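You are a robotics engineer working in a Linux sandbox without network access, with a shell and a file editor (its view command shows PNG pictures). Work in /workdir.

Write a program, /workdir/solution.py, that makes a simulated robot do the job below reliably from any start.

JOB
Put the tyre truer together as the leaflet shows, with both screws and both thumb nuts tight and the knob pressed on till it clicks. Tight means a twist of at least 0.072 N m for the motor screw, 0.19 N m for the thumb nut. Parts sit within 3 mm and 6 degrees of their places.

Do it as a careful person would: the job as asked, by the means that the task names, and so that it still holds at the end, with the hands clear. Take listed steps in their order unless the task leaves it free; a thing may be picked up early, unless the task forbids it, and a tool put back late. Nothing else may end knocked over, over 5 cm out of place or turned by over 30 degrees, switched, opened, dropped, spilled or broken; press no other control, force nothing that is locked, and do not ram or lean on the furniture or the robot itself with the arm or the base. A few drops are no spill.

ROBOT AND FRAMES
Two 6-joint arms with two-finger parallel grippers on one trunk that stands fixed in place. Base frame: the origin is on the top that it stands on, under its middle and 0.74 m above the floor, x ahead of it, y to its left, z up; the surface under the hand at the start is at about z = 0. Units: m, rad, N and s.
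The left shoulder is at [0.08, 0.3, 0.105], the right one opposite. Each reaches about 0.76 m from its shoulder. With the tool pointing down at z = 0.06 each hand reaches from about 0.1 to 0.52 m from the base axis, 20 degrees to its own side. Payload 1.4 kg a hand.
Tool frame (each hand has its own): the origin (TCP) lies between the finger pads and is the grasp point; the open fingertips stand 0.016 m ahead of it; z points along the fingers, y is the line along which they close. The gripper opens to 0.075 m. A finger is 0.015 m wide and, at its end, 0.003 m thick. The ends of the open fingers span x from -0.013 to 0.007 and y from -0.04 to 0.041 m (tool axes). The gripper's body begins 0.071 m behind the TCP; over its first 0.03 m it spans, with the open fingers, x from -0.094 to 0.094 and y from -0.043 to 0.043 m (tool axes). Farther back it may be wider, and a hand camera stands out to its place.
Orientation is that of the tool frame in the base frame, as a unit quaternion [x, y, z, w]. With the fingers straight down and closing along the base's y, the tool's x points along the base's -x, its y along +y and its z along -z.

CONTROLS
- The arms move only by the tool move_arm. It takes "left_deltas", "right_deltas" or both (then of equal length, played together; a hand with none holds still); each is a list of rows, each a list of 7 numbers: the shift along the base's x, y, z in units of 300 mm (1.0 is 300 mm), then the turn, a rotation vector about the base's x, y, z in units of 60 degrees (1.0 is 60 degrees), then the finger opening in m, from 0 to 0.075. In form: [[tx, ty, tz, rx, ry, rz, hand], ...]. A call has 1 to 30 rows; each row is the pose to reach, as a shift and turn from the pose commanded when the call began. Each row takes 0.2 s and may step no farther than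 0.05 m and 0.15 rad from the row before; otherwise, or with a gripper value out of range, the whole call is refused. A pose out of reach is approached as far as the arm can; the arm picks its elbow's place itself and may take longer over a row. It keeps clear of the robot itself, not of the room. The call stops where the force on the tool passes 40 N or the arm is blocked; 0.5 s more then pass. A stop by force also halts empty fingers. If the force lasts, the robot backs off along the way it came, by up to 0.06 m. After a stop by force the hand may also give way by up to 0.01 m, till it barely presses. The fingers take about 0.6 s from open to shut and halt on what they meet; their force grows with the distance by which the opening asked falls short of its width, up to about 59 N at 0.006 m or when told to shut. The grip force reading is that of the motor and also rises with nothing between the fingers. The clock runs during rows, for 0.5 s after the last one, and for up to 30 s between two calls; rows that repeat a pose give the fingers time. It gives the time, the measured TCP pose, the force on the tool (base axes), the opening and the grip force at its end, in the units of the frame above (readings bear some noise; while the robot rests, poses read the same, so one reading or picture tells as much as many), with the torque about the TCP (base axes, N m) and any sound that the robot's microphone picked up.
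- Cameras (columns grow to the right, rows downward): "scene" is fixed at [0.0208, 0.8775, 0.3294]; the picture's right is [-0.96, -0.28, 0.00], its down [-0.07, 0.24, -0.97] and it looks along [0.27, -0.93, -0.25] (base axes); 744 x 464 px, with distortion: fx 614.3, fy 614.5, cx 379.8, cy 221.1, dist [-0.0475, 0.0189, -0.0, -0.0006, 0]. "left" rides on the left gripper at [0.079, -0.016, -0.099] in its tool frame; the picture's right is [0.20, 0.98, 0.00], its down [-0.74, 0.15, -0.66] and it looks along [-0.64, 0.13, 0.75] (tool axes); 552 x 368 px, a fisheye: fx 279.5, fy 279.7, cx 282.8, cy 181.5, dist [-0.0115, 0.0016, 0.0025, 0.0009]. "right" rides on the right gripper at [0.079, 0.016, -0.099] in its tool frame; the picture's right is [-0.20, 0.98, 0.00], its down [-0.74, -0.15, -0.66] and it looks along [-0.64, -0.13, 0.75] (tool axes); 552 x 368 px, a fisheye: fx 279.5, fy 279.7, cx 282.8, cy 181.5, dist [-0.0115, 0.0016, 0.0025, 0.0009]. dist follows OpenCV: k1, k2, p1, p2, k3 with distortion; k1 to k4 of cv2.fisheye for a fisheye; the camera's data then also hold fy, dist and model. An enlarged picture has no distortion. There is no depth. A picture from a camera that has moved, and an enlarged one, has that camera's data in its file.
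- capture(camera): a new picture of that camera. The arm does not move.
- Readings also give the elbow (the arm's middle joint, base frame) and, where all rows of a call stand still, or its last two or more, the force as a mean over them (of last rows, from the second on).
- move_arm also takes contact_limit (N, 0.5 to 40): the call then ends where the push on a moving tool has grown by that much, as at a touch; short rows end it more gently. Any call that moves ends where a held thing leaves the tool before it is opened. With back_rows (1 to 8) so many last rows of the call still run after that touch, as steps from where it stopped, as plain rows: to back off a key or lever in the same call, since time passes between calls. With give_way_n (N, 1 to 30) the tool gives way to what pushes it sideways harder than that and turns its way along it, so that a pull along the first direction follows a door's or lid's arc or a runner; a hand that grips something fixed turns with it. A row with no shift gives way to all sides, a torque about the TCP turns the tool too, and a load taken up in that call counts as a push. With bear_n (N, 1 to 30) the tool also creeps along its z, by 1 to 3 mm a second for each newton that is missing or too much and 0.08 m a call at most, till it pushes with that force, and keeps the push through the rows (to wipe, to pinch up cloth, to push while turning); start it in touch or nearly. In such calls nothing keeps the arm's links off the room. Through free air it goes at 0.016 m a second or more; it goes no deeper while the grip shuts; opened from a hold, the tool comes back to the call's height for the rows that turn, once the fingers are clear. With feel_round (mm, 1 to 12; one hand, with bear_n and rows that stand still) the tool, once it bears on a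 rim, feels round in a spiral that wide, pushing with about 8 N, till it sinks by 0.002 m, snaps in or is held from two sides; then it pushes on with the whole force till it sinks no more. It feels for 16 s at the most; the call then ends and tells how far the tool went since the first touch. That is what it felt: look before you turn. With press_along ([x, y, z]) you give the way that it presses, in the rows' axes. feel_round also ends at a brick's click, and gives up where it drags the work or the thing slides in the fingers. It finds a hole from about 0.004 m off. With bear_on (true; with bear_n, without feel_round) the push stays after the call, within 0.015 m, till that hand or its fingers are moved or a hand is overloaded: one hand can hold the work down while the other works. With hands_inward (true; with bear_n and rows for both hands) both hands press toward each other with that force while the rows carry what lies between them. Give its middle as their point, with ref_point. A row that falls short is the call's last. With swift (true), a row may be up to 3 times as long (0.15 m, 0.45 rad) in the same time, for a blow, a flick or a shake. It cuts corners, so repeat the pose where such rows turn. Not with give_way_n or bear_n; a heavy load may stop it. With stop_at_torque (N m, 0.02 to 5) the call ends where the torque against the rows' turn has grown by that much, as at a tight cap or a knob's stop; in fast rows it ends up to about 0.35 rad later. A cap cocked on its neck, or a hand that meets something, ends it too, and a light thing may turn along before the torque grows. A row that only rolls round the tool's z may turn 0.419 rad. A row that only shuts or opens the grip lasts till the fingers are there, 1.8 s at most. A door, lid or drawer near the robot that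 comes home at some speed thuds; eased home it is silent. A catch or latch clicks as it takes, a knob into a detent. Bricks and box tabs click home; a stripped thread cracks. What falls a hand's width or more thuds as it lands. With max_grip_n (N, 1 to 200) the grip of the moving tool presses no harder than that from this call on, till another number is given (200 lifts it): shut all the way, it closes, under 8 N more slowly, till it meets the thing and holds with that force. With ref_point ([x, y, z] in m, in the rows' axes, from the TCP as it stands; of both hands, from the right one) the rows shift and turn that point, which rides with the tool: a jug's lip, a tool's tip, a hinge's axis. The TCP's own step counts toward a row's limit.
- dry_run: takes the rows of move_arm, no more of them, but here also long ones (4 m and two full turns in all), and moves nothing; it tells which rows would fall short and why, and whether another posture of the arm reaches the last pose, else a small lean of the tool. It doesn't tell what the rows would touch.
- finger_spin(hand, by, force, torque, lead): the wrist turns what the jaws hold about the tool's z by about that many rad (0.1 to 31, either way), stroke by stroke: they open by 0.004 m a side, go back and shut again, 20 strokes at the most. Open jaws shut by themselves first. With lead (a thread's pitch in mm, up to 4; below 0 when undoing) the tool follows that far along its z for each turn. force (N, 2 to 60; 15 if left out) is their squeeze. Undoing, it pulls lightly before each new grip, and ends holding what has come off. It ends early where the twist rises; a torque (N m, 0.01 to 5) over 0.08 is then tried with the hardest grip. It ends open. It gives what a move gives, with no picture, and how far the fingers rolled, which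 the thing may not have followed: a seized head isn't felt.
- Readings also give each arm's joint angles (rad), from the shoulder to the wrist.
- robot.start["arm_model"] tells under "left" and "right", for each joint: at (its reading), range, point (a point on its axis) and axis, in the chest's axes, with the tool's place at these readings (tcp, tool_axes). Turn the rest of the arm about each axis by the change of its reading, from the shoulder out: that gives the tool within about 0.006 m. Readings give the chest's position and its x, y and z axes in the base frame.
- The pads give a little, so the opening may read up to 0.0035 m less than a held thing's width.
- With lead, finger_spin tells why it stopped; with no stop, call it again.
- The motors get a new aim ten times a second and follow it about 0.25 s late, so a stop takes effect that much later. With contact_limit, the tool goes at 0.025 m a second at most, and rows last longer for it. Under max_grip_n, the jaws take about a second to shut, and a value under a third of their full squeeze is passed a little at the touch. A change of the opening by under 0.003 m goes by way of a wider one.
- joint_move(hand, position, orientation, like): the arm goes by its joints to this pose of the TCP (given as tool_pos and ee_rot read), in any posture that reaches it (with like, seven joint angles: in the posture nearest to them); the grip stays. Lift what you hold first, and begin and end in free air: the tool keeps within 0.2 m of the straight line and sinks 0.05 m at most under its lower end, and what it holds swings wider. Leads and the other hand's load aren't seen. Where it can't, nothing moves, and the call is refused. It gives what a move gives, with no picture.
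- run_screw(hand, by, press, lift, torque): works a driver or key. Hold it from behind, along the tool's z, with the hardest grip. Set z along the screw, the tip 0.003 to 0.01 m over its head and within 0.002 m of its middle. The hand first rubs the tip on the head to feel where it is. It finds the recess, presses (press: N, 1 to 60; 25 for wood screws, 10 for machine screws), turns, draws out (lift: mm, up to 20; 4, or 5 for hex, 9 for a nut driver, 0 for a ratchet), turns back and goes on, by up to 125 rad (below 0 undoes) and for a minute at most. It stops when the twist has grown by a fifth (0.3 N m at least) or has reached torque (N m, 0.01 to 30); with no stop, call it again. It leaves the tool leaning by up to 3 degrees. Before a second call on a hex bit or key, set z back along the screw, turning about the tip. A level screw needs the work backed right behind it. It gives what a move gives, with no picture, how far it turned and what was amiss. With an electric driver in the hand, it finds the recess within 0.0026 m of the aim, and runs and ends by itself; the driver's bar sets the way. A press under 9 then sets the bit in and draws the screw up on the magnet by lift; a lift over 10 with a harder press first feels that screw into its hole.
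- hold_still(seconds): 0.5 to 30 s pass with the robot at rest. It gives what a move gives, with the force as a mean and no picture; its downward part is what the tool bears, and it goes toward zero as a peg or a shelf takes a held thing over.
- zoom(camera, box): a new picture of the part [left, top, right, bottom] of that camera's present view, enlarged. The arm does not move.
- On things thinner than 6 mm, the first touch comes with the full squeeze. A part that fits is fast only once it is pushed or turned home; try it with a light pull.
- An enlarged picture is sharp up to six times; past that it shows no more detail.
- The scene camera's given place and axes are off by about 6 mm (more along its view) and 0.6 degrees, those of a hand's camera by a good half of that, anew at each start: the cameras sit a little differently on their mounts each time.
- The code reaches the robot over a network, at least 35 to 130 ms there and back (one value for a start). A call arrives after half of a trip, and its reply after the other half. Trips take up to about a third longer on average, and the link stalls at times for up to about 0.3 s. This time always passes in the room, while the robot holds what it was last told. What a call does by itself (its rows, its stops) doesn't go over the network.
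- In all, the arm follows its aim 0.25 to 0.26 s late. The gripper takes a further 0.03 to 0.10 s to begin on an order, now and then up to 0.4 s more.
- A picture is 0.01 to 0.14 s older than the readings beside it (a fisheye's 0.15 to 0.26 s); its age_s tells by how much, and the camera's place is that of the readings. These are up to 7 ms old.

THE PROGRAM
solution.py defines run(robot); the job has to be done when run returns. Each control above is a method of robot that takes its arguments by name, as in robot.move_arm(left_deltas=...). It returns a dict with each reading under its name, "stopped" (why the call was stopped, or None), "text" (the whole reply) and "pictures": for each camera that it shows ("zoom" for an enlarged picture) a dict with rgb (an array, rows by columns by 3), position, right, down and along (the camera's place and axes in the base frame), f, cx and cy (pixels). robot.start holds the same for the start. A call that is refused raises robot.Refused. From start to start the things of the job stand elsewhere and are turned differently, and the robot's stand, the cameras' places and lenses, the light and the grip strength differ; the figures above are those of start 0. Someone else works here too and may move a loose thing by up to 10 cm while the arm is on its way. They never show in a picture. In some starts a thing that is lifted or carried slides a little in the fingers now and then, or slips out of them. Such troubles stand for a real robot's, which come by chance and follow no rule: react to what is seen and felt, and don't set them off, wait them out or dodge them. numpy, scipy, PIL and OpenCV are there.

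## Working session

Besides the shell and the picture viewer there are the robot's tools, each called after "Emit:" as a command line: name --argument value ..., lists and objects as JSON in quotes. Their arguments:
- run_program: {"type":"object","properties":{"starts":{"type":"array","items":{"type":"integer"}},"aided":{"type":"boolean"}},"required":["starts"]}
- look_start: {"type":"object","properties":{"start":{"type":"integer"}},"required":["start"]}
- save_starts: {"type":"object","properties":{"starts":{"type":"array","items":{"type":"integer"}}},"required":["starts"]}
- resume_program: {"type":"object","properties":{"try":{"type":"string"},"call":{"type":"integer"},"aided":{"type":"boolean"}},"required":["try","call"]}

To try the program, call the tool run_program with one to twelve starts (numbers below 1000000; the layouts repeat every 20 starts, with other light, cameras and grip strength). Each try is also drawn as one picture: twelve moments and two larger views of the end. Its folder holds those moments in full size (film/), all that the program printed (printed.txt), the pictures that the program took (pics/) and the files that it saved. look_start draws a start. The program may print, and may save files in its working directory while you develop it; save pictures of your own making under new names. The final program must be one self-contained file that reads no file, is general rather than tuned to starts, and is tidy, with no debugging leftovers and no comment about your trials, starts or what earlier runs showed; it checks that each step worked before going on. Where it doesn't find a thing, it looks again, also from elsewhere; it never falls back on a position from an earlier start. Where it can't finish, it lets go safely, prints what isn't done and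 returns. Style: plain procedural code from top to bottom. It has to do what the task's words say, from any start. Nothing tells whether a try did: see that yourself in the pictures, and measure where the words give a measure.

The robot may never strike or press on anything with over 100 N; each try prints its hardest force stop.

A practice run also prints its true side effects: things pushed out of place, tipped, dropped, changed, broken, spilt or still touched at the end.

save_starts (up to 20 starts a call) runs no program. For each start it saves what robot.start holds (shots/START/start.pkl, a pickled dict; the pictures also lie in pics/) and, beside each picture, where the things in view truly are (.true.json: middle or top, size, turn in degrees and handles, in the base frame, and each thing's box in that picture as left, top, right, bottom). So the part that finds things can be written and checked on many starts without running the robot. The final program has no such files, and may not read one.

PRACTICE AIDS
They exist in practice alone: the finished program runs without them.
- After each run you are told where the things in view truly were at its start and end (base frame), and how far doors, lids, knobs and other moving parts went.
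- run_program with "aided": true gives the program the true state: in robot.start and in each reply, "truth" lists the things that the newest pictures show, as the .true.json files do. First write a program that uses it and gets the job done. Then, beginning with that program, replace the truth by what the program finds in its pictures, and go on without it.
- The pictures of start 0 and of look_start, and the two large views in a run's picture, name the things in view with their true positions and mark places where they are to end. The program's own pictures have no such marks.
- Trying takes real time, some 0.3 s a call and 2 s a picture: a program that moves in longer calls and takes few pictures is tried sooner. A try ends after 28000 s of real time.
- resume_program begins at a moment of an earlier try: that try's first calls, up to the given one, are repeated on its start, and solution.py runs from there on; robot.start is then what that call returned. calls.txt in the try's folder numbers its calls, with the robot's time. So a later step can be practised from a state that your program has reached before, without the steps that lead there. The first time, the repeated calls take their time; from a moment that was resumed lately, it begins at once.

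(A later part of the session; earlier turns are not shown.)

```bash
mkdir -p /workdir/src /workdir/data; cd /workdir; cat > src/kin.py <<'E'
import numpy as np
from scipy.spatial.transform import Rotation as Rot
np.set_printoptions(precision=4,suppress=True,linewidth=200)
SIDE={'left':1.0,'right':-1.0}
LOW=np.array([-2.5,-1.53,0.035-np.pi/2,-1.536-np.pi/2,-1.53,-2.059])
HIGH=np.array([2.5,2.05,3.05-np.pi/2,1.536-np.pi/2,1.53,2.059])
FLIP=np.diag([-1.0,1.0,-1.0])
def rx(a):
    c,s=np.cos(a),np.sin(a);return np.array([[1,0,0],[0,c,-s],[0,s,c]])
def ry(a):
    c,s=np.cos(a),np.sin(a);return np.array([[c,0,s],[0,1,0],[-s,0,c]])
def rz(a):
    c,s=np.cos(a),np.sin(a);return np.array([[c,-s,0],[s,c,0],[0,0,1]])
def pose(R=np.eye(3),p=(0,0,0)):
    T=np.eye(4);T[:3,:3]=R;T[:3,3]=p;return T
def inv(T):
    return pose(T[:3,:3].T,-T[:3,:3].T@T[:3,3])
def rotvec(R): return Rot.from_matrix(R).as_rotvec()
def turn(v): return Rot.from_rotvec(v).as_matrix()
def angles(hand,reply):
    q=reply[hand+'_joint angles'];s=SIDE[hand]
    return np.array([-s*q[0],q[1],q[3]-np.pi/2,q[4]-np.pi/2,s*(q[5]-np.pi/2),s*q[6]])
def chain(hand,a):
    R0=rz(a[0]);p0=np.array([0.06,0.3*SIDE[hand],0.105]);p1=p0+R0[:,0]*0.02
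    R1=R0@ry(a[1]);p2=p1+R1[:,2]*0.264
    R2=R1@ry(a[2]);p3=p2+R2@[0.245,0,0.06]
    R3=R2@ry(a[3]);p4=p3-R3[:,2]*0.074
    R5=R3@rx(a[4])@rz(a[5])
    T=pose(R5@FLIP,p4+R5@[-0.044,0,-0.1665])
    return T,np.array([p0,p1,p2,p3,p4,p4]),np.array([R0[:,2],R0[:,1],R0[:,1],R0[:,1],R3[:,0],R5[:,2]])
def fk(hand,a): return chain(hand,a)[0]
def jac(hand,a):
    T,P,A=chain(hand,a)
    return np.vstack([np.cross(A,T[:3,3]-P).T,A.T])
def ik(hand,T):
    R5=T[:3,:3]@FLIP
    w=T[:3,3]-R5@[-0.044,0,-0.1665]-[0.06,0.3*SIDE[hand],0.105]
    a0=np.arctan2(w[1],w[0]);M=rz(-a0)@R5
    pitch=np.arctan2(M[0,2],M[2,2]);a4=-np.arcsin(np.clip(M[1,2],-1,1));a5=np.arctan2(M[1,0],M[1,1])
    r=np.hypot(w[0],w[1])-0.02+0.074*np.sin(pitch);z=w[2]+0.074*np.cos(pitch)
    l1,l2=0.264,np.hypot(0.245,0.06)
    c=(r*r+z*z-l1*l1-l2*l2)/(2*l1*l2)
    if abs(c)>1: return None
    bend=np.arccos(c)
    a1=np.arctan2(r,z)-np.arctan2(l2*np.sin(bend),l1+l2*c);a2=bend-np.arctan2(0.245,0.06)
    return np.array([a0,a1,a2,pitch-a1-a2,a4,a5])
def read_pose(hand,r):
    return pose(Rot.from_quat(r[hand+'_ee_rot']).as_matrix(),r[hand+'_tool_pos'])
def cam_pose(p):
    R=np.array([p['right'],p['down'],p['along']]).T
    u,_,v=np.linalg.svd(R)
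    return pose(u@v,p['position'])
def down(p,yaw=0.0,lean=0.0,toward=0.0):
    return pose(rz(toward)@ry(-lean)@rz(yaw-toward)@FLIP,p)
E
cat > tmp/t.py <<'E'
import sys;sys.path.insert(0,'src')
from kin import *
import pickle
for s in range(3):
  d=pickle.load(open(f'shots/{s}/start.pkl','rb'))
  for h in SIDE:
    a=angles(h,d);T=fk(h,a);T2=read_pose(h,d);print((T-T2)[:3,3],rotvec(T[:3,:3]@T2[:3,:3].T),ik(h,T2)-a)
print('max z straight down, by wrist radius')
for r in np.arange(0.08,0.52,0.03):
    ok=[z for z in np.arange(0,0.3,0.005) if (a:=ik('left',down([0.06+r-0.044,0.3,z]))) is not None and (a>LOW).all() and (a<HIGH).all()]
    print(round(r,3),ok[:1],ok[-1:])
for r in np.arange(0.47,0.52,0.005):
    ok=[z for z in np.arange(0,0.3,0.005) if (a:=ik('left',down([0.06+r-0.044,0.3,z]))) is not None and (a>LOW).all() and (a<HIGH).all()]
    print(round(r,3),ok[:1],ok[-1:])
E
python3 tmp/t.py
```

```text
[ 0.0004 -0.0003 -0.0006] [-0.0016 -0.0016  0.0001] [-0.      0.0001 -0.0022  0.0037  0.0016 -0.    ]
[-0.0002 -0.     -0.0004] [-0.0004  0.0014  0.001 ] [-0.0003 -0.0004 -0.0014  0.0004  0.0004 -0.0007]
[-0.0002 -0.0003 -0.0001] [-0.0007  0.0004  0.    ] [ 0.0004  0.0002 -0.0007  0.      0.0007 -0.0004]
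[ 0.0001 -0.     -0.0001] [-0.0014 -0.0006 -0.    ] [-0.0005  0.0003 -0.0009  0.0011  0.0014  0.0006]
[-0.0002  0.0002 -0.0005] [0.0013 0.0004 0.    ] [-0.0001  0.0006 -0.0027  0.0017 -0.0013  0.    ]
[ 0. -0.  0.] [-0.0013 -0.0026 -0.    ] [-0.0005  0.0025 -0.0031  0.0031  0.0013  0.0006]
max z straight down, by wrist radius
0.08 [np.float64(0.0)] [np.float64(0.1)]
0.11 [np.float64(0.0)] [np.float64(0.125)]
0.14 [np.float64(0.0)] [np.float64(0.145)]
0.17 [np.float64(0.0)] [np.float64(0.16)]
0.2 [np.float64(0.0)] [np.float64(0.17)]
0.23 [np.float64(0.0)] [np.float64(0.17500000000000002)]
0.26 [np.float64(0.0)] [np.float64(0.17500000000000002)]
0.29 [np.float64(0.0)] [np.float64(0.17500000000000002)]
0.32 [np.float64(0.0)] [np.float64(0.17)]
0.35 [np.float64(0.0)] [np.float64(0.165)]
0.38 [np.float64(0.0)] [np.float64(0.15)]
0.41 [np.float64(0.0)] [np.float64(0.135)]
0.44 [np.float64(0.0)] [np.float64(0.115)]
0.47 [np.float64(0.0)] [np.float64(0.08)]
0.5 [np.float64(0.0)] [np.float64(0.035)]
0.47 [np.float64(0.0)] [np.float64(0.08)]
0.475 [np.float64(0.0)] [np.float64(0.075)]
0.48 [np.float64(0.0)] [np.float64(0.07)]
0.485 [np.float64(0.0)] [np.float64(0.06)]
0.49 [np.float64(0.0)] [np.float64(0.055)]
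0.495 [np.float64(0.0)] [np.float64(0.045)]
0.5 [np.float64(0.0)] [np.float64(0.035)]
0.505 [np.float64(0.0)] [np.float64(0.03)]
0.51 [np.float64(0.0)] [np.float64(0.015)]
0.515 [np.float64(0.0)] [np.float64(0.005)]
0.52 [] []
```

```bash
cd /workdir; cat > src/dev0.py <<'E'
import sys,pickle,time
from kin import *
class Dev:
    def __init__(s,robot):
        s.r=robot;s.last=robot.start;s.log=[]
        s.cmd={h:read_pose(h,robot.start) for h in SIDE};s.grip={h:max(0,min(0.075,robot.start[h+'_finger_gap'])) for h in SIDE}
    def rows(s,h,poses,grip=None,**kw):
        g=s.grip[h] if grip is None else grip
        C=s.cmd[h]
        rows=[[*((T[:3,3]-C[:3,3])/0.3),*(rotvec(T[:3,:3]@C[:3,:3].T)/(np.pi/3)),g] for T in poses]
        s.last=s.r.move_arm(**{h+'_deltas':[[float(x) for x in r] for r in rows]},**kw)
        s.cmd[h]=poses[-1].copy();s.grip[h]=g
        if s.last['stopped']:
            print('STOPPED',s.last['stopped']);s.cmd[h]=read_pose(h,s.last)
        return s.last
    def go(s,h,T,step=0.035,rot=0.11,hold=1,grip=None,joint=True,**kw):
        a,b=ik(h,s.cmd[h]),ik(h,T)
        for n in range(1,200):
            if joint: P=[fk(h,a+(b-a)*i/n) for i in range(n+1)]
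            else:
                v=rotvec(T[:3,:3]@s.cmd[h][:3,:3].T);P=[pose(turn(v*i/n)@s.cmd[h][:3,:3],s.cmd[h][:3,3]+(T[:3,3]-s.cmd[h][:3,3])*i/n) for i in range(n+1)]
            if all(np.linalg.norm(A[:3,3]-B[:3,3])<step and np.linalg.norm(rotvec(A[:3,:3]@B[:3,:3].T))<rot for A,B in zip(P,P[1:])):break
        P=P[1:]+[T]*hold
        for i in range(0,len(P),30):
            r=s.rows(h,P[i:i+30],grip,**kw)
            if r['stopped']:break
        return r
    def zoom(s,h,box,tag=''):
        r=s.r.zoom(camera=h,box=[float(x) for x in box]);p=dict(r['pictures']['zoom'])
        p.update(hand=h,tag=tag,read={k:v for k,v in s.last.items() if k not in('pictures','text','truth')},cmd=s.cmd[h].copy() if h in SIDE else None,truth=r.get('truth'))
        s.log.append(p);return p
    def box_at(s,h,p,half):
        T=read_pose(h,s.last)@inv(read_pose(h,s.r.start))@cam_pose(s.r.start['pictures'][h])
        c=(inv(T)@[*p,1])[:3];u=c[:2]/c[2];w=half/c[2]
        pts=np.array([u+[-w,0],u+[w,0],u+[0,w],u+[0,-w]]);r=np.linalg.norm(pts,axis=1,keepdims=True)
        px=pts/r*np.arctan(r)*279.5+[282.8,181.5]
        b=[*px.min(0),*px.max(0)]
        return np.clip(b,0,[552,368,552,368])
    def save(s,name='log.pkl'): pickle.dump(s.log,open(name,'wb'))
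def feasible(h,T,m=0.03):
    a=ik(h,T);return a is not None and (a>LOW+m).all() and (a<HIGH-m).all() and a[2]>-1.1
def lean_ok(h,p,yaw,extra=0):
    t=np.arctan2(p[1]-0.3*SIDE[h],p[0]-0.06)
    for l in np.arange(0,1.0,0.02):
        T=down(p,yaw,l+extra,t)
        if feasible(h,T):return T
E
cat > solution.py <<'E'
import sys;sys.path.insert(0,'/workdir/src')
from dev0 import *
def run(robot):
    d=Dev(robot);rng=np.random.default_rng(0)
    for h in SIDE:
        p=d.cmd[h][:3,3]+[0,0,0.05]
        d.go(h,lean_ok(h,p,0));d.zoom(h,[80,0,480,200])
        d.go(h,lean_ok(h,[0.25,0.42*SIDE[h],0.17],0));d.zoom(h,[80,0,480,200])
    for h in SIDE:
        n=0
        while n<26:
            p=np.array([rng.uniform(0.22,0.45),SIDE[h]*rng.uniform(-0.1,0.42),rng.uniform(0.14,0.16)])
            t=np.arctan2(p[1]-0.3*SIDE[h],p[0]-0.06)
            if np.hypot(p[1]-0.3*SIDE[h],p[0]-0.06)>0.47:continue
            T=lean_ok(h,p,t+rng.uniform(-1.7,1.7))
            if T is None:continue
            n+=1
            r=d.go(h,T,hold=2);d.zoom(h,[80,0,480,200])
            print(h,(ik(h,T)-angles(h,r)).round(3),(T[:3,3]-r[h+'_tool_pos']).round(4),r[h+'_force'])
        d.go(h,lean_ok(h,[0.25,0.42*SIDE[h],0.17],0))
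    d.save()
E
```

```text
(no output)
```

Emit:
run_program --starts '[6,11]' --aided true

```text
start 6: the program ran to its end; ended at 208 s after 115 calls; force stops 0; side effects: none; picture: runs/005_start6/film.png
truly, at the start (base frame, m): truer motor middle [0.382, 0.135, 0.027], turned 170.0 degrees; wheel spindle middle [0.351, -0.231, 0.021], turned -71.0 degrees; spindle clamp middle [0.238, -0.261, 0.016], turned -119.0 degrees; abrasive block middle [0.453, -0.337, 0.025], turned 27.0 degrees; motor screw middle [0.482, 0.163, 0.014], turned -66.0 degrees; motor screw middle [0.262, 0.047, 0.014], turned -97.0 degrees; thumb nut middle [0.493, -0.211, 0.013], turned -19.0 degrees; thumb nut middle [0.399, -0.436, 0.013], turned -116.0 degrees; speed knob middle [0.197, 0.135, 0.011], turned -101.0 degrees; stubby screwdriver middle [0.389, 0.271, 0.054], turned 76.0 degrees; truer bed middle [0.378, -0.025, 0.043], turned -90.0 degrees; truer work board middle [0.37, -0.025, 0.02], turned -90.0 degrees; truer leaflet middle [0.648, -0.012, 0.133], turned -91.0 degrees
truly, at the end (base frame, m): truer motor middle [0.382, 0.135, 0.027], turned 170.0 degrees; wheel spindle middle [0.351, -0.231, 0.021], turned -71.0 degrees; spindle clamp middle [0.238, -0.261, 0.016], turned -119.0 degrees; abrasive block middle [0.453, -0.337, 0.025], turned 27.0 degrees; motor screw middle [0.482, 0.163, 0.014], turned -66.0 degrees; motor screw middle [0.262, 0.047, 0.014], turned -97.0 degrees; thumb nut middle [0.493, -0.211, 0.013], turned -19.0 degrees; thumb nut middle [0.399, -0.436, 0.013], turned -116.0 degrees; speed knob middle [0.197, 0.135, 0.011], turned -101.0 degrees; stubby screwdriver middle [0.389, 0.271, 0.054], turned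 76.0 degrees; red tape gun middle [0.199, 0.792, 0.029], turned 2.0 degrees; truer bed middle [0.378, -0.025, 0.043], turned -90.0 degrees
003 -0.002 -0.004  0.001 -0.     0.005] [0.0001 0.0007 0.0012] [2.7, 0.9, 1.2]
right [-0.001 -0.005  0.003  0.     0.002  0.008] [-0.0005  0.0001 -0.0004] [2.0, 0.6, 1.4]
right [-0.004 -0.002 -0.002 -0.005  0.002 -0.006] [ 0.0016 -0.0008  0.0004] [-0.9, 0.5, -0.3]
right [-0.     0.004 -0.009  0.009  0.002 -0.007] [0.0005 0.0002 0.0007] [-2.2, 2.2, -1.3]
right [ 0.006 -0.004  0.002  0.     0.    -0.007] [0.0003 0.0013 0.0004] [1.7, -1.4, 0.5]
right [ 0.001  0.005 -0.007  0.005  0.002  0.005] [ 0.0003  0.0009 -0.0004] [-0.4, -1.5, -0.2]
right [ 0.003  0.019 -0.023  0.012 -0.001 -0.   ] [ 0.0007  0.0026 -0.001 ] [-3.6, -5.0, -2.7]
right [-0.004 -0.008  0.007 -0.003  0.002 -0.004] [-0.0012 -0.0004  0.001 ] [5.2, -1.6, 2.2]
right [ 0.004 -0.009  0.006 -0.007  0.    -0.009] [0.0003 0.0014 0.0009] [3.2, -0.7, 1.2]
right [-0.    -0.006  0.    -0.     0.    -0.007] [-0.0001  0.0003  0.0008] [6.2, 0.8, 3.1]
right [-0.001 -0.003  0.005  0.001  0.002  0.007] [-0.001  -0.0004 -0.0009] [1.1, 0.8, 0.0]
right [ 0.002  0.002 -0.    -0.002  0.002 -0.003] [-0.0001  0.0005 -0.0012] [-1.5, -2.1, -2.5]
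right [-0.001  0.006 -0.009  0.006  0.001 -0.006] [ 0.0008 -0.0001 -0.0001] [-4.6, 0.8, -1.3]
right [-0.003 -0.005 -0.002 -0.001  0.002  0.007] [-0.0005 -0.0012  0.002 ] [4.2, -0.6, 1.4]
right [ 0.002  0.008 -0.007  0.002 -0.003  0.002] [ 0.0004  0.001  -0.0021] [-0.5, -1.4, -0.8]
right [-0.002 -0.001 -0.006  0.007  0.003  0.005] [-0.0004 -0.0002  0.0019] [3.4, 0.5, 1.6]
right [ 0.    -0.005  0.001 -0.001 -0.002 -0.008] [ 0.0002 -0.0003  0.0006] [2.0, 0.2, 1.9]
right [ 0.005  0.006 -0.002 -0.005 -0.002  0.007] [ 0.0013  0.0009 -0.0014] [0.0, 0.6, -0.1]
right [ 0.006  0.009 -0.013  0.009 -0.001 -0.01 ] [ 0.0005  0.0025 -0.0006] [-3.5, -0.5, -3.0]
right [ 0.005 -0.007  0.005 -0.002  0.     0.004] [-0.0006  0.0008  0.0009] [2.6, 0.6, 1.2]
right [-0.003  0.004 -0.002  0.003  0.001 -0.004] [ 0.0003 -0.0005 -0.0009] [1.0, 0.7, 0.1]
right [ 0.001  0.006 -0.007 -0.002  0.002  0.005] [ 0.001   0.0017 -0.001 ] [-3.1, -2.3, -1.6]
right [-0.001  0.    -0.012  0.007 -0.002 -0.002] [ 0.0011 -0.0006  0.0026] [3.6, 2.3, 1.5]
right [-0.004 -0.001 -0.004  0.001 -0.001  0.007] [ 0.0013 -0.0013  0.0011] [-9.9, -4.3, -6.2]
right [-0.    -0.01   0.004 -0.002  0.005 -0.006] [-0.0005  0.0012  0.0004] [1.1, -0.2, 0.8]
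right [ 0.001  0.002 -0.001 -0.005  0.     0.004] [ 0.0014  0.0005 -0.0008] [-0.8, -0.4, 0.2]
right [-0.004  0.003 -0.005  0.002  0.    -0.001] [ 0.0013 -0.0009 -0.0002] [-2.9, -0.8, -2.1]

start 11: the program ran to its end; ended at 215 s after 115 calls; force stops 0; side effects: none; picture: runs/005_start11/film.png
truly, at the start (base frame, m): truer motor middle [0.402, 0.222, 0.027], turned -4.0 degrees; wheel spindle middle [0.383, -0.226, 0.021], turned -46.0 degrees; spindle clamp middle [0.285, -0.253, 0.016], turned -63.0 degrees; abrasive block middle [0.506, -0.254, 0.025], turned -76.0 degrees; motor screw middle [0.386, 0.269, 0.014], turned -155.0 degrees; motor screw middle [0.268, 0.004, 0.014], turned 133.0 degrees; thumb nut middle [0.395, -0.334, 0.013], turned 95.0 degrees; thumb nut middle [0.262, 0.071, 0.013], turned 165.0 degrees; speed knob middle [0.244, 0.151, 0.014], turned 46.0 degrees; stubby screwdriver middle [0.389, 0.371, 0.054], turned 76.0 degrees; truer bed middle [0.378, 0.075, 0.043], turned -90.0 degrees; truer work board middle [0.37, 0.075, 0.02], turned -90.0 degrees; truer leaflet middle [0.647, 0.06, 0.133], turned -89.0 degrees
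truly, at the end (base frame, m): truer motor middle [0.402, 0.222, 0.027], turned -4.0 degrees; wheel spindle middle [0.383, -0.226, 0.021], turned -46.0 degrees; spindle clamp middle [0.285, -0.253, 0.016], turned -63.0 degrees; abrasive block middle [0.506, -0.254, 0.025], turned -76.0 degrees; motor screw middle [0.386, 0.269, 0.014], turned -155.0 degrees; motor screw middle [0.268, 0.004, 0.014], turned 133.0 degrees; thumb nut middle [0.395, -0.334, 0.013], turned 95.0 degrees; thumb nut middle [0.262, 0.071, 0.013], turned 165.0 degrees; speed knob middle [0.244, 0.151, 0.014], turned 46.0 degrees; stubby screwdriver middle [0.389, 0.371, 0.054], turned 76.0 degrees; truer work board middle [0.37, 0.075, 0.02], turned -90.0 degrees; truer bed middle [0.378, 0.075, 0.043], turned -90.0 degrees
0.007  0.005 -0.004 -0.     0.006] [-0.0008  0.0003  0.0003] [1.8, 0.2, 0.7]
right [ 0.001 -0.003  0.004 -0.004  0.     0.002] [-0.0003 -0.     -0.0006] [1.1, -1.0, 1.0]
right [-0.004 -0.002 -0.001 -0.005  0.002 -0.001] [ 0.001  -0.0006 -0.0001] [-0.6, 1.3, -1.5]
right [-0.005  0.006 -0.011  0.004  0.002 -0.006] [ 0.0012 -0.002   0.001 ] [-1.9, 1.5, -2.2]
right [ 0.008 -0.002  0.     0.     0.    -0.01 ] [ 0.0008  0.0014 -0.0001] [1.1, -1.3, 2.1]
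right [ 0.004  0.    -0.002 -0.001 -0.005  0.005] [0.0007 0.0007 0.0004] [-1.3, -1.1, -1.5]
right [ 0.003  0.01  -0.013  0.007 -0.002  0.003] [ 0.0006  0.0013 -0.0009] [-1.0, -2.9, -2.5]
right [-0.004 -0.012  0.011 -0.006  0.003 -0.004] [-0.0016  0.0001  0.0005] [1.7, -0.6, 0.4]
right [ 0.004 -0.002  0.001 -0.     0.002 -0.006] [0.0003 0.0014 0.0003] [2.3, -0.6, 1.4]
right [-0.001 -0.006  0.004 -0.002  0.002 -0.   ] [-0.0004 -0.0001 -0.    ] [2.8, -0.8, 2.1]
right [ 0.008 -0.005  0.005  0.003 -0.004  0.005] [-0.002  -0.0002 -0.0002] [1.3, -0.3, 0.3]
right [ 0.003  0.004 -0.003  0.003 -0.002 -0.005] [-0.0004  0.001  -0.0004] [-1.9, -3.0, -2.0]
right [-0.003  0.004 -0.004  0.001  0.001 -0.003] [ 0.0005 -0.0007 -0.0004] [0.3, 0.5, 1.0]
right [-0.002 -0.007  0.001 -0.001 -0.     0.003] [-0.0003 -0.0002  0.0018] [2.8, -0.9, 1.9]
right [ 0.002  0.006 -0.004  0.    -0.001  0.004] [ 0.0004  0.0014 -0.0016] [-1.7, -0.9, -0.7]
right [-0.002 -0.003 -0.     0.004  0.007  0.001] [-0.0008 -0.0002  0.001 ] [2.6, 0.6, 1.2]
right [-0.003 -0.003  0.003 -0.003  0.002 -0.006] [-0.     -0.0004 -0.0005] [1.4, -0.1, 0.6]
right [ 0.003  0.001  0.001 -0.003 -0.002  0.006] [ 0.0002  0.0006 -0.0007] [-0.1, -0.6, 1.1]
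right [ 0.004  0.006 -0.008  0.005 -0.003 -0.01 ] [ 0.0006  0.0012 -0.0003] [-2.6, -1.0, -0.7]
right [ 0.005 -0.007  0.008 -0.006 -0.004  0.005] [-0.0005  0.0003 -0.    ] [2.3, 1.2, 1.0]
right [ 0.001  0.007 -0.009  0.005 -0.001 -0.007] [ 0.0012  0.0006 -0.0009] [-2.6, 0.0, -1.6]
right [ 0.002  0.002  0.     0.    -0.002  0.007] [ 0.0001  0.0003 -0.0012] [-2.9, -3.5, -2.5]
right [-0.     0.    -0.014  0.007  0.    -0.005] [0.0007 0.0005 0.0028] [-1.9, -1.9, -1.4]
right [-0.004 -0.008  0.003 -0.     0.001  0.006] [ 0.0006 -0.002   0.002 ] [3.7, 1.5, 2.3]
right [-0.009 -0.003  0.003 -0.002  0.003  0.001] [-0.0002 -0.0009 -0.    ] [1.7, 0.2, 1.3]
right [ 0.001 -0.    -0.003 -0.004  0.     0.01 ] [0.0016 0.0003 0.0001] [-2.1, -1.5, -0.4]
right [ 0.     0.007 -0.007  0.006 -0.004 -0.013] [ 0.001  -0.0002 -0.0007] [-3.1, -0.7, -2.3]
```

```bash
cd /workdir; cp runs/005_start6/log.pkl data/cal6.pkl; cp runs/005_start11/log.pkl data/cal11.pkl; cat > tmp/t.py <<'E'
import sys;sys.path.insert(0,'src')
from kin import *
import pickle,cv2
L=pickle.load(open('data/cal6.pkl','rb'))
def top(p,T,res=0.001,x0=0.55,y0=0.45,nx=420,ny=950,z=0.006):
    A=np.array([[0,-res,x0],[-res,0,y0],[0,0,z],[0,0,1]])
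    K=np.array([[p['f'],0,p['cx']],[0,p['f'],p['cy']],[0,0,1]])
    H=K@(inv(T)@A)[:3]
    return cv2.warpPerspective(p['rgb'],H,(ny,nx),flags=cv2.INTER_LINEAR|cv2.WARP_INVERSE_MAP)
print(L[5]['f'],L[5]['cx'],L[5]['cy'])
out=[]
for i in [5,7,9,33,35,37]:
    im=top(L[i],cam_pose(L[i]))[:,:,::-1].copy()
    def px(x,y):return (int((0.45-y)*1000),int((0.55-x)*1000))
    cv2.rectangle(im,px(0.37+.165,-0.025+.43),px(0.37-.165,-0.025-.43),(0,0,255),1)
    cv2.rectangle(im,px(0.378+.066,-0.025+.082),px(0.378-.066,-0.025-.082),(255,0,255),1)
    out.append(im)
cv2.imwrite('tmp/a.png',np.vstack([np.hstack(out[i:i+2]) for i in (0,2,4)]))
E
python3 tmp/t.py
```

```text
254.0 282.0 391.6
```

View /workdir/tmp/a.png

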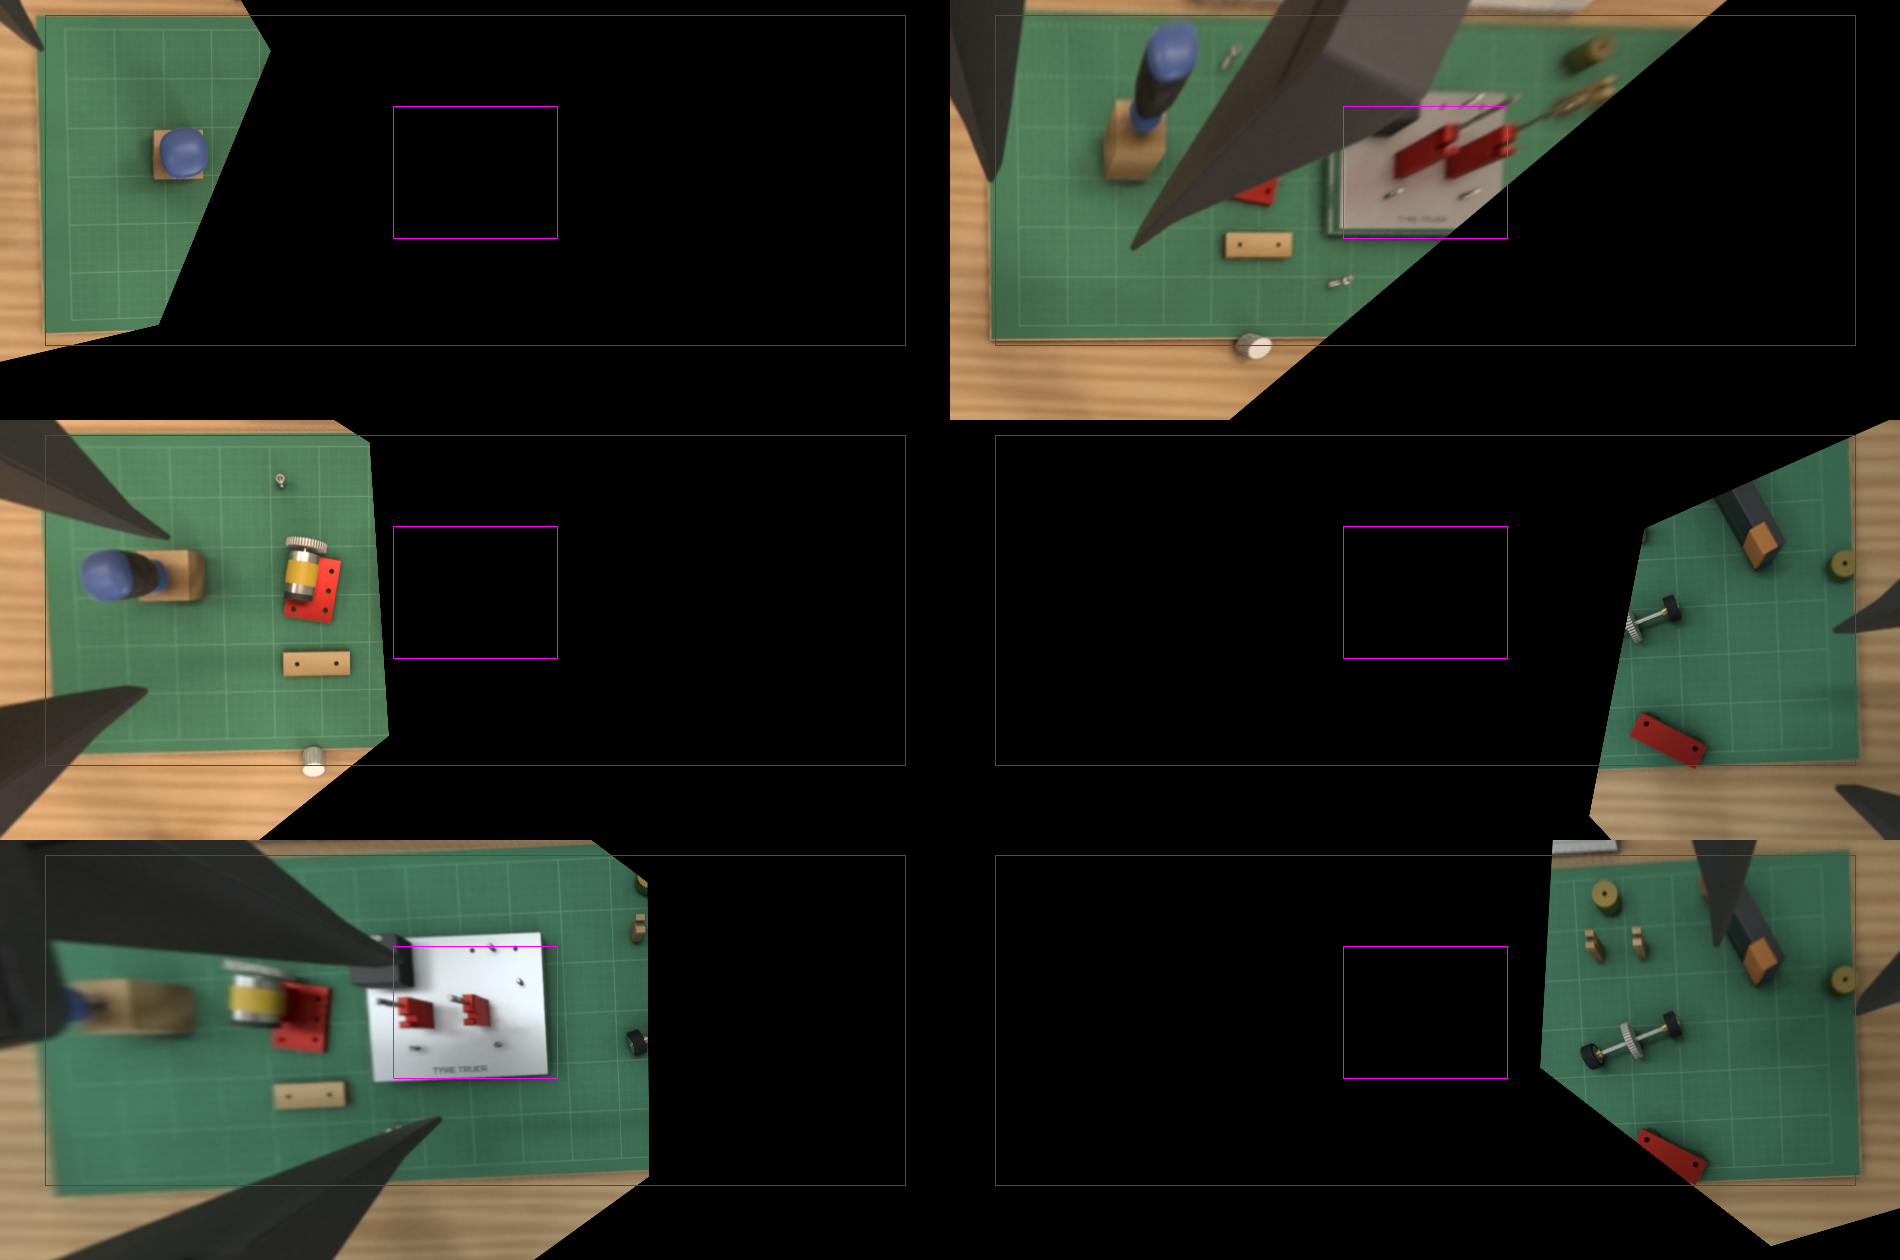

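```bash
cd /workdir; cat > src/vis.py <<'E'
import cv2
from kin import *
MAT_Z=0.006
def intr(p): return np.array([[p['f'],0,p['cx']],[0,p['f'],p['cy']],[0,0,1]])
def apply(T,P): return P@T[:3,:3].T+T[:3,3]
def project(p,Pc): return Pc[...,:2]/np.maximum(Pc[...,2:],1e-3)*p['f']+[p['cx'],p['cy']]
def sample(img,uv,border=0):
    m=uv.reshape(uv.shape[0],-1,2).astype(np.float32)
    return cv2.remap(img,m[...,0],m[...,1],cv2.INTER_LINEAR,borderValue=border).reshape(uv.shape[:-1]+img.shape[2:])
def greenness(rgb):
    f=cv2.GaussianBlur(rgb.astype(np.float32),(0,0),1.0)+8
    return np.minimum(np.log(f[...,1]/f[...,0])-0.12,np.log(f[...,1]/f[...,2])-0.0)
def mat_mask(p):
    return ((greenness(p['rgb'])>0.03)&(p['rgb'][...,1]>30)).astype(np.uint8)
def top_view(p,img,T,x0,y0,nx,ny,res,z=MAT_Z):
    """Rows run along x, columns along y."""
    A=np.array([[0,res,x0],[res,0,y0],[0,0,z],[0,0,1]])
    H=intr(p)@(inv(T)@A)[:3]
    out=cv2.warpPerspective(img,H,(ny,nx),flags=cv2.INTER_LINEAR|cv2.WARP_INVERSE_MAP)
    out[H[2,0]*np.arange(ny)[None]+H[2,1]*np.arange(nx)[:,None]+H[2,2]<0.01]=0
    return out
def grid_points(p,T,reach=0.26):
    """Points on the mat's heavy lines: rays in camera axes, the axis across the line, strength."""
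    res=0.001;n=int(2*reach/res);x0,y0=T[:2,3]-reach
    g=top_view(p,np.log(p['rgb'][...,:2].astype(np.float32).mean(2)+10),T,x0,y0,n,n,res)
    ok=cv2.erode(top_view(p,mat_mask(p),T,x0,y0,n,n,res),np.ones((9,9),np.uint8),borderValue=0)>0
    rays,axes,power=[],[],[]
    for ax in (0,1):
        a,m=(g,ok) if ax==0 else (g.T.copy(),ok.T)
        s=cv2.GaussianBlur(a,(9,7),sigmaX=3,sigmaY=0.7)
        r=np.minimum(s-np.roll(s,3,0),s-np.roll(s,-3,0))
        up,dn=np.roll(s,1,0),np.roll(s,-1,0)
        peak=m&(s>up)&(s>=dn)&(r>0.012)&(r>=cv2.dilate(r*m,np.ones((27,1),np.uint8)))
        peak[:,np.arange(n)%3>0]=False
        i,j=np.nonzero(peak)
        fi=i+0.5*(up-dn)[i,j]/(up+dn-2*s)[i,j]
        ij=np.c_[fi,j] if ax==0 else np.c_[j,fi]
        rays.append(apply(inv(T),np.c_[ij*res+[x0,y0],np.full(len(i),MAT_Z)]));axes.append(np.full(len(i),ax));power.append(np.minimum(r[i,j],0.08))
    return np.vstack(rays),np.concatenate(axes),np.concatenate(power)
def nudge(T,d):
    return pose(turn(d[3:])@T[:3,:3],T[:3,3]+d[:3])
def fit_grid(p,T,origin,spread=(0.012,0.06)):
    """Camera pose from the grid; origin None leaves the grid's phase free."""
    T0=T;prior=np.diag(np.repeat(1/np.array(spread)**2,3));total=np.zeros(6)
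    for rnd in range(2):
        rays,ax,pw=grid_points(p,T)
        if len(rays)<60:return None
        k=np.arange(len(ax))
        for it,(tol,reach) in enumerate([(0.008,0.12),(0.008,0.14),(0.006,0.17),(0.005,0.2),(0.004,0.3),(0.003,0.3),(0.002,0.3),(0.001,0.3)] if rnd==0 else [(0.002,0.3),(0.001,0.3),(0.0007,0.3),(0.0005,0.3),(0.0005,0.3)]):
            v=rays@T[:3,:3].T;v=v*((MAT_Z-T[2,3])/v[:,2])[:,None];P=v+T[:3,3]
            dist=np.linalg.norm(v,axis=1);flat=np.hypot(v[:,0],v[:,1])
            w=pw/0.05*np.exp(-(flat/max(reach,np.percentile(flat,30)))**4)
            c=P[k,ax]-origin[ax]
            if rnd==0 and it==0:
                ph=np.array([np.angle(np.sum((w*np.exp(2j*np.pi*c/0.05))[ax==a]))/2/np.pi*0.05 for a in (0,1)])
                T=nudge(T,np.r_[-ph,0,0,0,0]);total[:2]-=ph;c=c-ph[ax]
            e=(c+0.025)%0.05-0.025
            n=np.eye(3)[ax];n[:,2]=-v[k,ax]/v[:,2]
            Jm=np.c_[n,np.cross(v,n)]
            sig=0.0012*(dist/0.2)*np.sqrt(1+n[:,2]**2)*(1+tol/0.002)
            w=w/(1+(e/tol)**2)**2/sig**2
            H=Jm.T@(Jm*w[:,None])
            d=-np.linalg.solve(H+prior,Jm.T@(w*e)+prior@total)
            T=nudge(T,d);total+=d
    good=np.abs(e)<0.001
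    return dict(T=T,H=H,n=[int((good&(ax==a)).sum()) for a in (0,1)],frac=float(pw[good].sum()/pw.sum()),rms=float(np.sqrt(np.mean(e[good]**2))) if good.any() else 1,shift=total)
E
cat > tmp/t.py <<'E'
import sys;sys.path.insert(0,'src')
from vis import *
import pickle,time
for s,o in((6,[0.37,-0.025]),(11,[0.37,0.075])):
    L=pickle.load(open(f'data/cal{s}.pkl','rb'))
    t=time.time()
    for i,p in enumerate(L):
        f=fit_grid(p,cam_pose(p),np.array(o));p['fit']=f
        if s==6 and i%2==0:print(i,p['hand'],None if f is None else (f['n'],round(f['frac'],2),round(f['rms']*1000,2),(f['shift'][:3]*1000).round(1),np.degrees(f['shift'][3:]).round(2),(np.sqrt(np.diag(np.linalg.inv(f['H']+np.eye(6))))*1000).round(2)))
    print(time.time()-t)
    pickle.dump(L,open(f'data/cal{s}.pkl','wb'))
E
python3 tmp/t.py
```

```text
0 left ([515, 450], 0.92, 0.14, array([ 0.2, -0.5,  9.2]), array([-0.84,  1.84, -0.68]), array([0.8 , 0.75, 0.38, 2.55, 2.93, 0.95]))
2 right ([533, 514], 0.91, 0.18, array([1.5, 1.7, 5.3]), array([ 1.15,  1.3 , -2.41]), array([0.78, 0.72, 0.32, 2.39, 2.88, 0.89]))
4 left ([491, 439], 0.92, 0.17, array([3.9, 6.9, 3.2]), array([ 0.76,  1.67, -0.56]), array([0.61, 0.57, 0.25, 2.17, 2.2 , 0.78]))
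6 left ([281, 280], 0.96, 0.14, array([-0.4,  3.1,  2.9]), array([-1.8 ,  1.13, -0.45]), array([1.33, 1.46, 1.13, 6.11, 3.97, 2.18]))
8 left ([453, 432], 0.94, 0.15, array([1.9, 5.4, 6.1]), array([ 2.02,  1.53, -0.81]), array([0.68, 0.55, 0.43, 1.98, 2.94, 0.92]))
10 left ([423, 414], 0.92, 0.12, array([ 1.1, -0.9,  9.6]), array([-0.69,  2.08, -0.81]), array([0.86, 0.65, 0.28, 2.32, 3.11, 0.91]))
12 left ([426, 448], 0.94, 0.13, array([ 3.3, -0.2,  8.2]), array([-0.02,  2.25, -0.78]), array([0.92, 0.92, 0.54, 3.34, 3.32, 0.96]))
14 left ([466, 411], 0.93, 0.15, array([1.9, 5.6, 6.7]), array([ 0.79,  1.41, -0.45]), array([0.74, 0.91, 0.43, 3.33, 2.59, 0.98]))
16 left ([286, 291], 0.94, 0.15, array([ 0.5, -1.6,  8.3]), array([-1.37,  1.32, -0.71]), array([1.38, 1.27, 1.13, 4.85, 5.74, 1.67]))
18 left ([318, 251], 0.93, 0.13, array([3.7, 7.2, 5.2]), array([ 1.03,  1.36, -0.47]), array([1.21, 1.03, 0.47, 4.03, 4.69, 1.15]))
20 left ([472, 352], 0.95, 0.14, array([-0.3,  2. ,  8.2]), array([ 0.64,  2.05, -0.94]), array([0.94, 0.55, 0.53, 1.83, 3.88, 1.09]))
22 left ([536, 520], 0.93, 0.14, array([ 3.6, -1.2,  8.4]), array([-0.81,  2.13, -0.79]), array([0.71, 0.73, 0.32, 2.59, 2.38, 0.85]))
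24 left ([517, 469], 0.95, 0.17, array([1.1, 1.9, 8.9]), array([ 0.42,  2.07, -0.69]), array([0.85, 0.58, 0.39, 2.04, 3.08, 0.95]))
26 left ([239, 264], 0.92, 0.15, array([4.9, 0.2, 7.6]), array([-2.  ,  1.58, -0.57]), array([1.1 , 1.94, 0.68, 7.62, 4.37, 1.39]))
28 left ([301, 324], 0.93, 0.12, array([ 1.5, -2.2,  9.8]), array([-1.49,  1.63, -0.79]), array([0.98, 1.02, 0.51, 3.88, 3.74, 1.12]))
30 right ([365, 350], 0.94, 0.21, array([-1.8, -3.4,  2.1]), array([ 0.82,  1.5 , -2.71]), array([1.22, 1.14, 0.98, 4.02, 5.11, 1.53]))
32 right ([319, 329], 0.95, 0.14, array([7.7, 2.5, 6.6]), array([ 1.2 ,  0.6 , -2.32]), array([0.88, 1.37, 0.38, 5.21, 3.23, 1.16]))
34 right ([456, 396], 0.93, 0.16, array([-1. , -4.8,  2.9]), array([ 0.4 ,  1.68, -2.66]), array([0.83, 0.94, 0.48, 3.32, 3.2 , 1.08]))
36 right ([408, 413], 0.93, 0.15, array([3.7, 3.8, 5.5]), array([ 1.25,  0.79, -2.35]), array([0.79, 0.86, 0.4 , 3.24, 3.  , 1.03]))
38 right ([432, 436], 0.94, 0.14, array([5.7, 2.7, 7. ]), array([ 1.05,  1.38, -2.15]), array([0.75, 0.77, 0.37, 2.79, 2.99, 0.94]))
40 right ([421, 266], 0.94, 0.17, array([ 0.5, -3.5,  4.9]), array([-0.27,  1.41, -2.6 ]), array([1.17, 1.16, 0.89, 3.79, 5.04, 1.5 ]))
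42 right ([410, 381], 0.94, 0.14, array([5.6, 2.9, 6.3]), array([ 1.21,  1.17, -2.42]), array([0.72, 0.81, 0.24, 3.05, 2.63, 0.92]))
44 right ([567, 444], 0.91, 0.18, array([-0.9, -3.7,  0.7]), array([ 0.88,  1.78, -2.41]), array([0.7 , 0.67, 0.29, 2.5 , 2.41, 0.87]))
46 right ([552, 548], 0.93, 0.17, array([3.8, 1.3, 6.1]), array([ 0.76,  1.22, -2.68]), array([0.65, 0.63, 0.27, 2.26, 2.51, 0.78]))
48 right ([563, 455], 0.94, 0.14, array([ 0.3, -7.9,  0.4]), array([ 0.29,  1.97, -2.69]), array([0.56, 0.58, 0.25, 2.29, 2.04, 0.81]))
50 right ([454, 379], 0.94, 0.15, array([-0.5, -5.1,  3. ]), array([-0.2 ,  2.19, -2.38]), array([0.64, 0.62, 0.31, 2.33, 2.32, 0.86]))
52 right ([501, 410], 0.93, 0.16, array([-1.7, -2.9,  0.9]), array([ 0.46,  2.07, -2.21]), array([0.68, 0.69, 0.32, 2.67, 2.43, 0.9 ]))
54 right ([424, 419], 0.93, 0.18, array([-1.2, -1.6,  4.3]), array([ 0.59,  1.43, -2.67]), array([0.92, 0.88, 0.6 , 2.89, 3.81, 1.21]))
3.236809015274048
3.2201175689697266
```

```bash
cd /workdir; cat > tmp/t.py <<'E'
import sys;sys.path.insert(0,'src')
from vis import *
import pickle,time
from scipy.optimize import least_squares
def mount(h):
    s=SIDE[h];R=np.array([[0.2028*s,0.9792,0],[-0.7387,0.153*s,-0.6564],[-0.6428,0.1331*s,0.7544]]).T
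    u,_,v=np.linalg.svd(R);return pose(u@v,[0.0792,-0.016*s,-0.0995])
def grav(h,a):
    T,P,A=chain(h,a)
    pts=[(P[1]+P[2])/2,(P[2]+P[3])/2,(P[3]+P[4])/2,P[4]+T[:3,2]*0.06];m=[1.3,1.0,0.6,0.9];first=[1,2,3,5]
    return np.array([sum(mm*9.81*np.cross(p-P[j],[0,0,-1])@A[j] for p,mm,f in zip(pts,m,first) if f>=j) for j in range(6)])
for s in (6,11):
  L=pickle.load(open(f'data/cal{s}.pkl','rb'))
  for h in SIDE:
    S=[p for p in L if p['hand']==h and p['fit']]
    M=mount(h)
    A=[ik(h,cam_pose(p)@inv(M)) for p in S]
    print('reading diff',np.std([a-angles(h,p['read']) for a,p in zip(A,S)],0),np.mean([a-angles(h,p['read']) for a,p in zip(A,S)],0))
    dirs=np.sign(np.diff([A[0]]+A,axis=0));G=[grav(h,a) for a in A]
    def res(x,use,raw=False):
        x=x*use;out=[]
        for a,p,dr,g in zip(A,S,dirs,G):
            T=nudge(np.eye(4),x[12:18])@fk(h,a+x[:6]+x[18:24]*g+x[24:30]*dr+x[30:36]*(a-np.mean(A,0)))@nudge(np.eye(4),x[6:12])@M
            F=p['fit']['T'];e=np.r_[T[:3,3]-F[:3,3],rotvec(T[:3,:3]@F[:3,:3].T)]
            out.append(e if raw else np.linalg.cholesky(p['fit']['H']).T@e)
        return np.array(out) if raw else np.r_[np.ravel(out),x/0.1]
    for name,blocks in [('off+mount',[0,1]),('+base',[0,1,2]),('+grav',[0,1,3]),('+lash',[0,1,4]),('+grav+lash',[0,1,3,4]),('all',[0,1,2,3,4,5])]:
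        use=np.repeat([b in blocks for b in range(6)],6)
        r=least_squares(res,np.zeros(36),args=(use,),max_nfev=6);e=res(r.x,use,True)
        print(s,h,name,round(np.sqrt(np.mean(r.fun**2)),2),(e.std(0)*1000).round(2))
        if name in('+grav+lash',):print((r.x.reshape(6,6)[blocks]*1000).round(1))
E
python3 tmp/t.py
```

```text
reading diff [0.0012 0.0022 0.0034 0.0013 0.0006 0.0008] [ 0.0004  0.0016 -0.0032  0.0011 -0.     -0.0014]
6 left off+mount 12.28 [2.7  3.2  2.02 5.16 5.6  1.88]
6 left +base 2.16 [0.81 0.81 0.27 3.01 2.71 2.02]
6 left +grav 11.33 [2.59 3.4  2.03 5.51 7.9  2.34]
6 left +lash 11.49 [2.21 3.12 2.08 5.05 5.08 2.12]
6 left +grav+lash 10.7 [2.22 3.11 1.97 5.12 7.16 2.26]
[[  12.9   58.1  215.2  -19.9  -19.5   -9.8]
 [   4.5   -3.6  -26.1   -6.    -7.8    9.9]
 [   0.    -2.4  -38.9   18.4 1849.1    0. ]
 [  -3.3    4.7    2.2   -0.     1.1   -1.3]]
6 left all 0.88 [0.27 0.35 0.19 1.44 1.02 0.71]
reading diff [0.0017 0.0017 0.0026 0.0016 0.0006 0.0018] [-0.0008 -0.0036  0.0012  0.0019  0.0003 -0.0004]
6 right off+mount 9.64 [1.52 2.93 2.57 3.23 3.51 2.71]
6 right +base 2.87 [0.74 0.91 0.47 2.61 3.19 2.74]
6 right +grav 9.12 [1.85 3.12 2.13 4.41 6.16 2.73]
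6 right +lash 8.22 [0.95 2.76 2.34 3.83 3.5  2.27]
6 right +grav+lash 7.58 [1.12 2.61 1.56 3.14 3.36 2.22]
[[-16.6  40.  167.4 -60.6  20.9 -14.8]
 [  3.    1.  -29.    2.   -8.9  14.7]
 [ -0.   -1.  -21.2  44.  249.4  -0. ]
 [ -4.6  -1.3  -0.6   1.    0.7  -0.1]]
6 right all 1.28 [0.35 0.33 0.29 1.04 1.74 0.88]
reading diff [0.001  0.0013 0.0023 0.0012 0.0005 0.001 ] [ 0.0005 -0.0011  0.001   0.     -0.      0.0006]
11 left off+mount 12.66 [2.18 2.41 1.95 5.83 6.21 2.31]
11 left +base 2.48 [0.66 0.66 0.31 1.78 2.34 2.32]
11 left +grav 11.62 [1.43 2.06 1.59 4.14 3.38 2.52]
11 left +lash 11.85 [1.75 2.49 1.84 5.34 5.25 1.79]
11 left +grav+lash 10.98 [1.03 1.95 1.4  4.17 2.54 2.14]
[[   2.9   22.5  320.5  -46.4   12.7   11.6]
 [  -1.8   -1.4  -16.    -3.3   -4.3  -11.6]
 [   0.    -0.   -55.    16.8 2050.7    0. ]
 [  -3.3    0.9    0.5    0.4    1.     1.3]]
11 left all 1.2 [0.25 0.3  0.22 0.85 0.9  0.83]
reading diff [0.0008 0.0035 0.0047 0.0016 0.0007 0.001 ] [-0.0029  0.0011 -0.0048  0.0034  0.0001  0.0038]
11 right off+mount 5.94 [1.03 2.14 1.16 8.32 4.2  2.72]
11 right +base 2.52 [0.79 0.84 0.42 2.83 2.98 2.56]
11 right +grav 5.65 [0.83 1.91 1.12 7.34 4.14 2.67]
11 right +lash 5.1 [0.97 1.96 1.38 8.22 4.33 1.25]
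11 right +grav+lash 4.69 [0.97 1.75 1.29 7.31 4.57 1.38]
[[  9.3 -23.5 -98.   37.6  -9.7  15.8]
 [ -1.2   3.   23.9   4.3   1.8 -15.9]
 [  0.    1.   10.2 -23.7 260.3  -0. ]
 [ -2.    1.    1.3  -1.2   0.4  -1.8]]
11 right all 0.83 [0.36 0.65 0.19 2.73 1.57 0.69]
```

```bash
cd /workdir; sed -i "s/for name,blocks in .*/for name,blocks in [('b+lash',[0,1,2,4]),('b+lash+grav',[0,1,2,3,4]),('b+lash+gain',[0,1,2,4,5])]:/; s/if name in('+grav+lash',):print/if name!='b+lash':print/; s/x\/0.1\]/x\/np.repeat([0.03,0.004,0.02,0.01,0.01,0.02],6)]/; /reading diff/d" tmp/t.py; python3 tmp/t.py
```

```text
6 left b+lash 1.2 [0.66 0.61 0.23 2.3  2.48 0.78]
6 left b+lash+grav 1.05 [0.22 0.33 0.17 1.36 0.66 0.77]
[[  5.9   1.  -14.   31.6 -20.6 -17. ]
 [  1.2  -3.  -11.6  -6.4  -0.5   0.4]
 [  9.3   0.3  -7.1  -1.5 -13.4  -0.1]
 [ -0.    1.1   3.8   5.1  14.2   0. ]
 [ -1.6  -0.4   0.1  -0.1  -0.3  -0.6]]
6 left b+lash+gain 0.99 [0.23 0.35 0.18 1.4  0.76 0.69]
[[  5.9   7.5   3.4  34.1 -20.4 -16.8]
 [  1.2  -3.1 -12.2  -6.5  -0.5   0.4]
 [  9.6   0.2  -8.3  -1.5 -13.1  -0.2]
 [ -1.6  -0.3   0.2  -0.1  -0.2  -0.4]
 [  1.2   5.8  -2.3  -7.1 -66.6  -0.4]]
6 right b+lash 1.53 [0.58 0.62 0.38 1.87 2.84 0.84]
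6 right b+lash+grav 1.35 [0.34 0.3  0.3  0.97 1.69 0.85]
[[ -3.7 -12.   20.1  17.1  21.9 -39.3]
 [  1.   -1.2  -9.6   1.1  -5.7   0.8]
 [  7.3  -3.6  -6.3  -4.6   0.2   0.4]
 [  0.    1.1  -1.5  10.3  10.4   0. ]
 [ -2.3  -0.4   0.3   0.   -0.1  -0.7]]
6 right b+lash+gain 1.34 [0.29 0.37 0.3  1.19 1.6  0.89]
[[ -3.7  -4.6   7.7  22.5  22.2 -39.3]
 [  1.   -1.1 -12.9   1.3  -5.7   0.7]
 [  7.5  -3.6 -10.8  -4.7   0.4   0.4]
 [ -2.4  -0.5   0.3   0.   -0.   -1.1]
 [  0.7   7.1  -1.   -3.6 -32.4   0.5]]
11 left b+lash 1.34 [0.59 0.51 0.29 1.71 2.35 0.8 ]
11 left b+lash+grav 1.27 [0.26 0.31 0.2  0.93 0.98 0.8 ]
[[ -1.1   6.8 -31.2  29.7  16.3  27.8]
 [ -3.3  -0.3   3.7  -1.   -3.7  -0.5]
 [  7.3  -0.5  -4.8   0.5 -16.6  -2.7]
 [ -0.    0.6   5.2   8.5   5.4   0. ]
 [ -1.8   0.1   0.3  -0.   -0.3  -0.5]]
11 left b+lash+gain 1.27 [0.3  0.39 0.22 1.31 1.16 0.81]
[[ -1.    8.5   0.4  26.2  16.5  27.7]
 [ -3.3  -0.3  -1.4  -1.1  -3.4  -0.5]
 [  7.6  -0.5  -9.1   0.4 -16.2  -2.7]
 [ -1.7   0.2   0.3  -0.1  -0.2  -0.2]
 [  1.    5.1  -0.7  -0.1 -26.6  -0.7]]
11 right b+lash 1.02 [0.54 0.63 0.3  2.74 2.4  0.53]
11 right b+lash+grav 0.91 [0.35 0.7  0.19 2.91 1.57 0.53]
[[  2.9  -6.9  32.3 -23.6 -21.3  31.6]
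 [ -1.1   3.2   4.8  -3.4  -1.5  -0.7]
 [ -1.9   4.9  -4.6  -0.5 -13.3   1. ]
 [  0.    0.7  -4.    3.   10.2   0. ]
 [ -2.2  -0.2   0.    0.   -0.2  -0.5]]
11 right b+lash+gain 0.86 [0.32 0.67 0.19 2.81 1.46 0.7 ]
[[  2.8  -1.4  24.  -34.4 -21.3  31.7]
 [ -1.    3.3   1.2  -3.4  -1.6  -0.7]
 [ -1.8   4.9  -5.5  -0.1 -14.2   1. ]
 [ -2.2  -0.2   0.1  -0.   -0.2   0.2]
 [  0.2   6.2   0.   11.1 -19.3  -1. ]]
```

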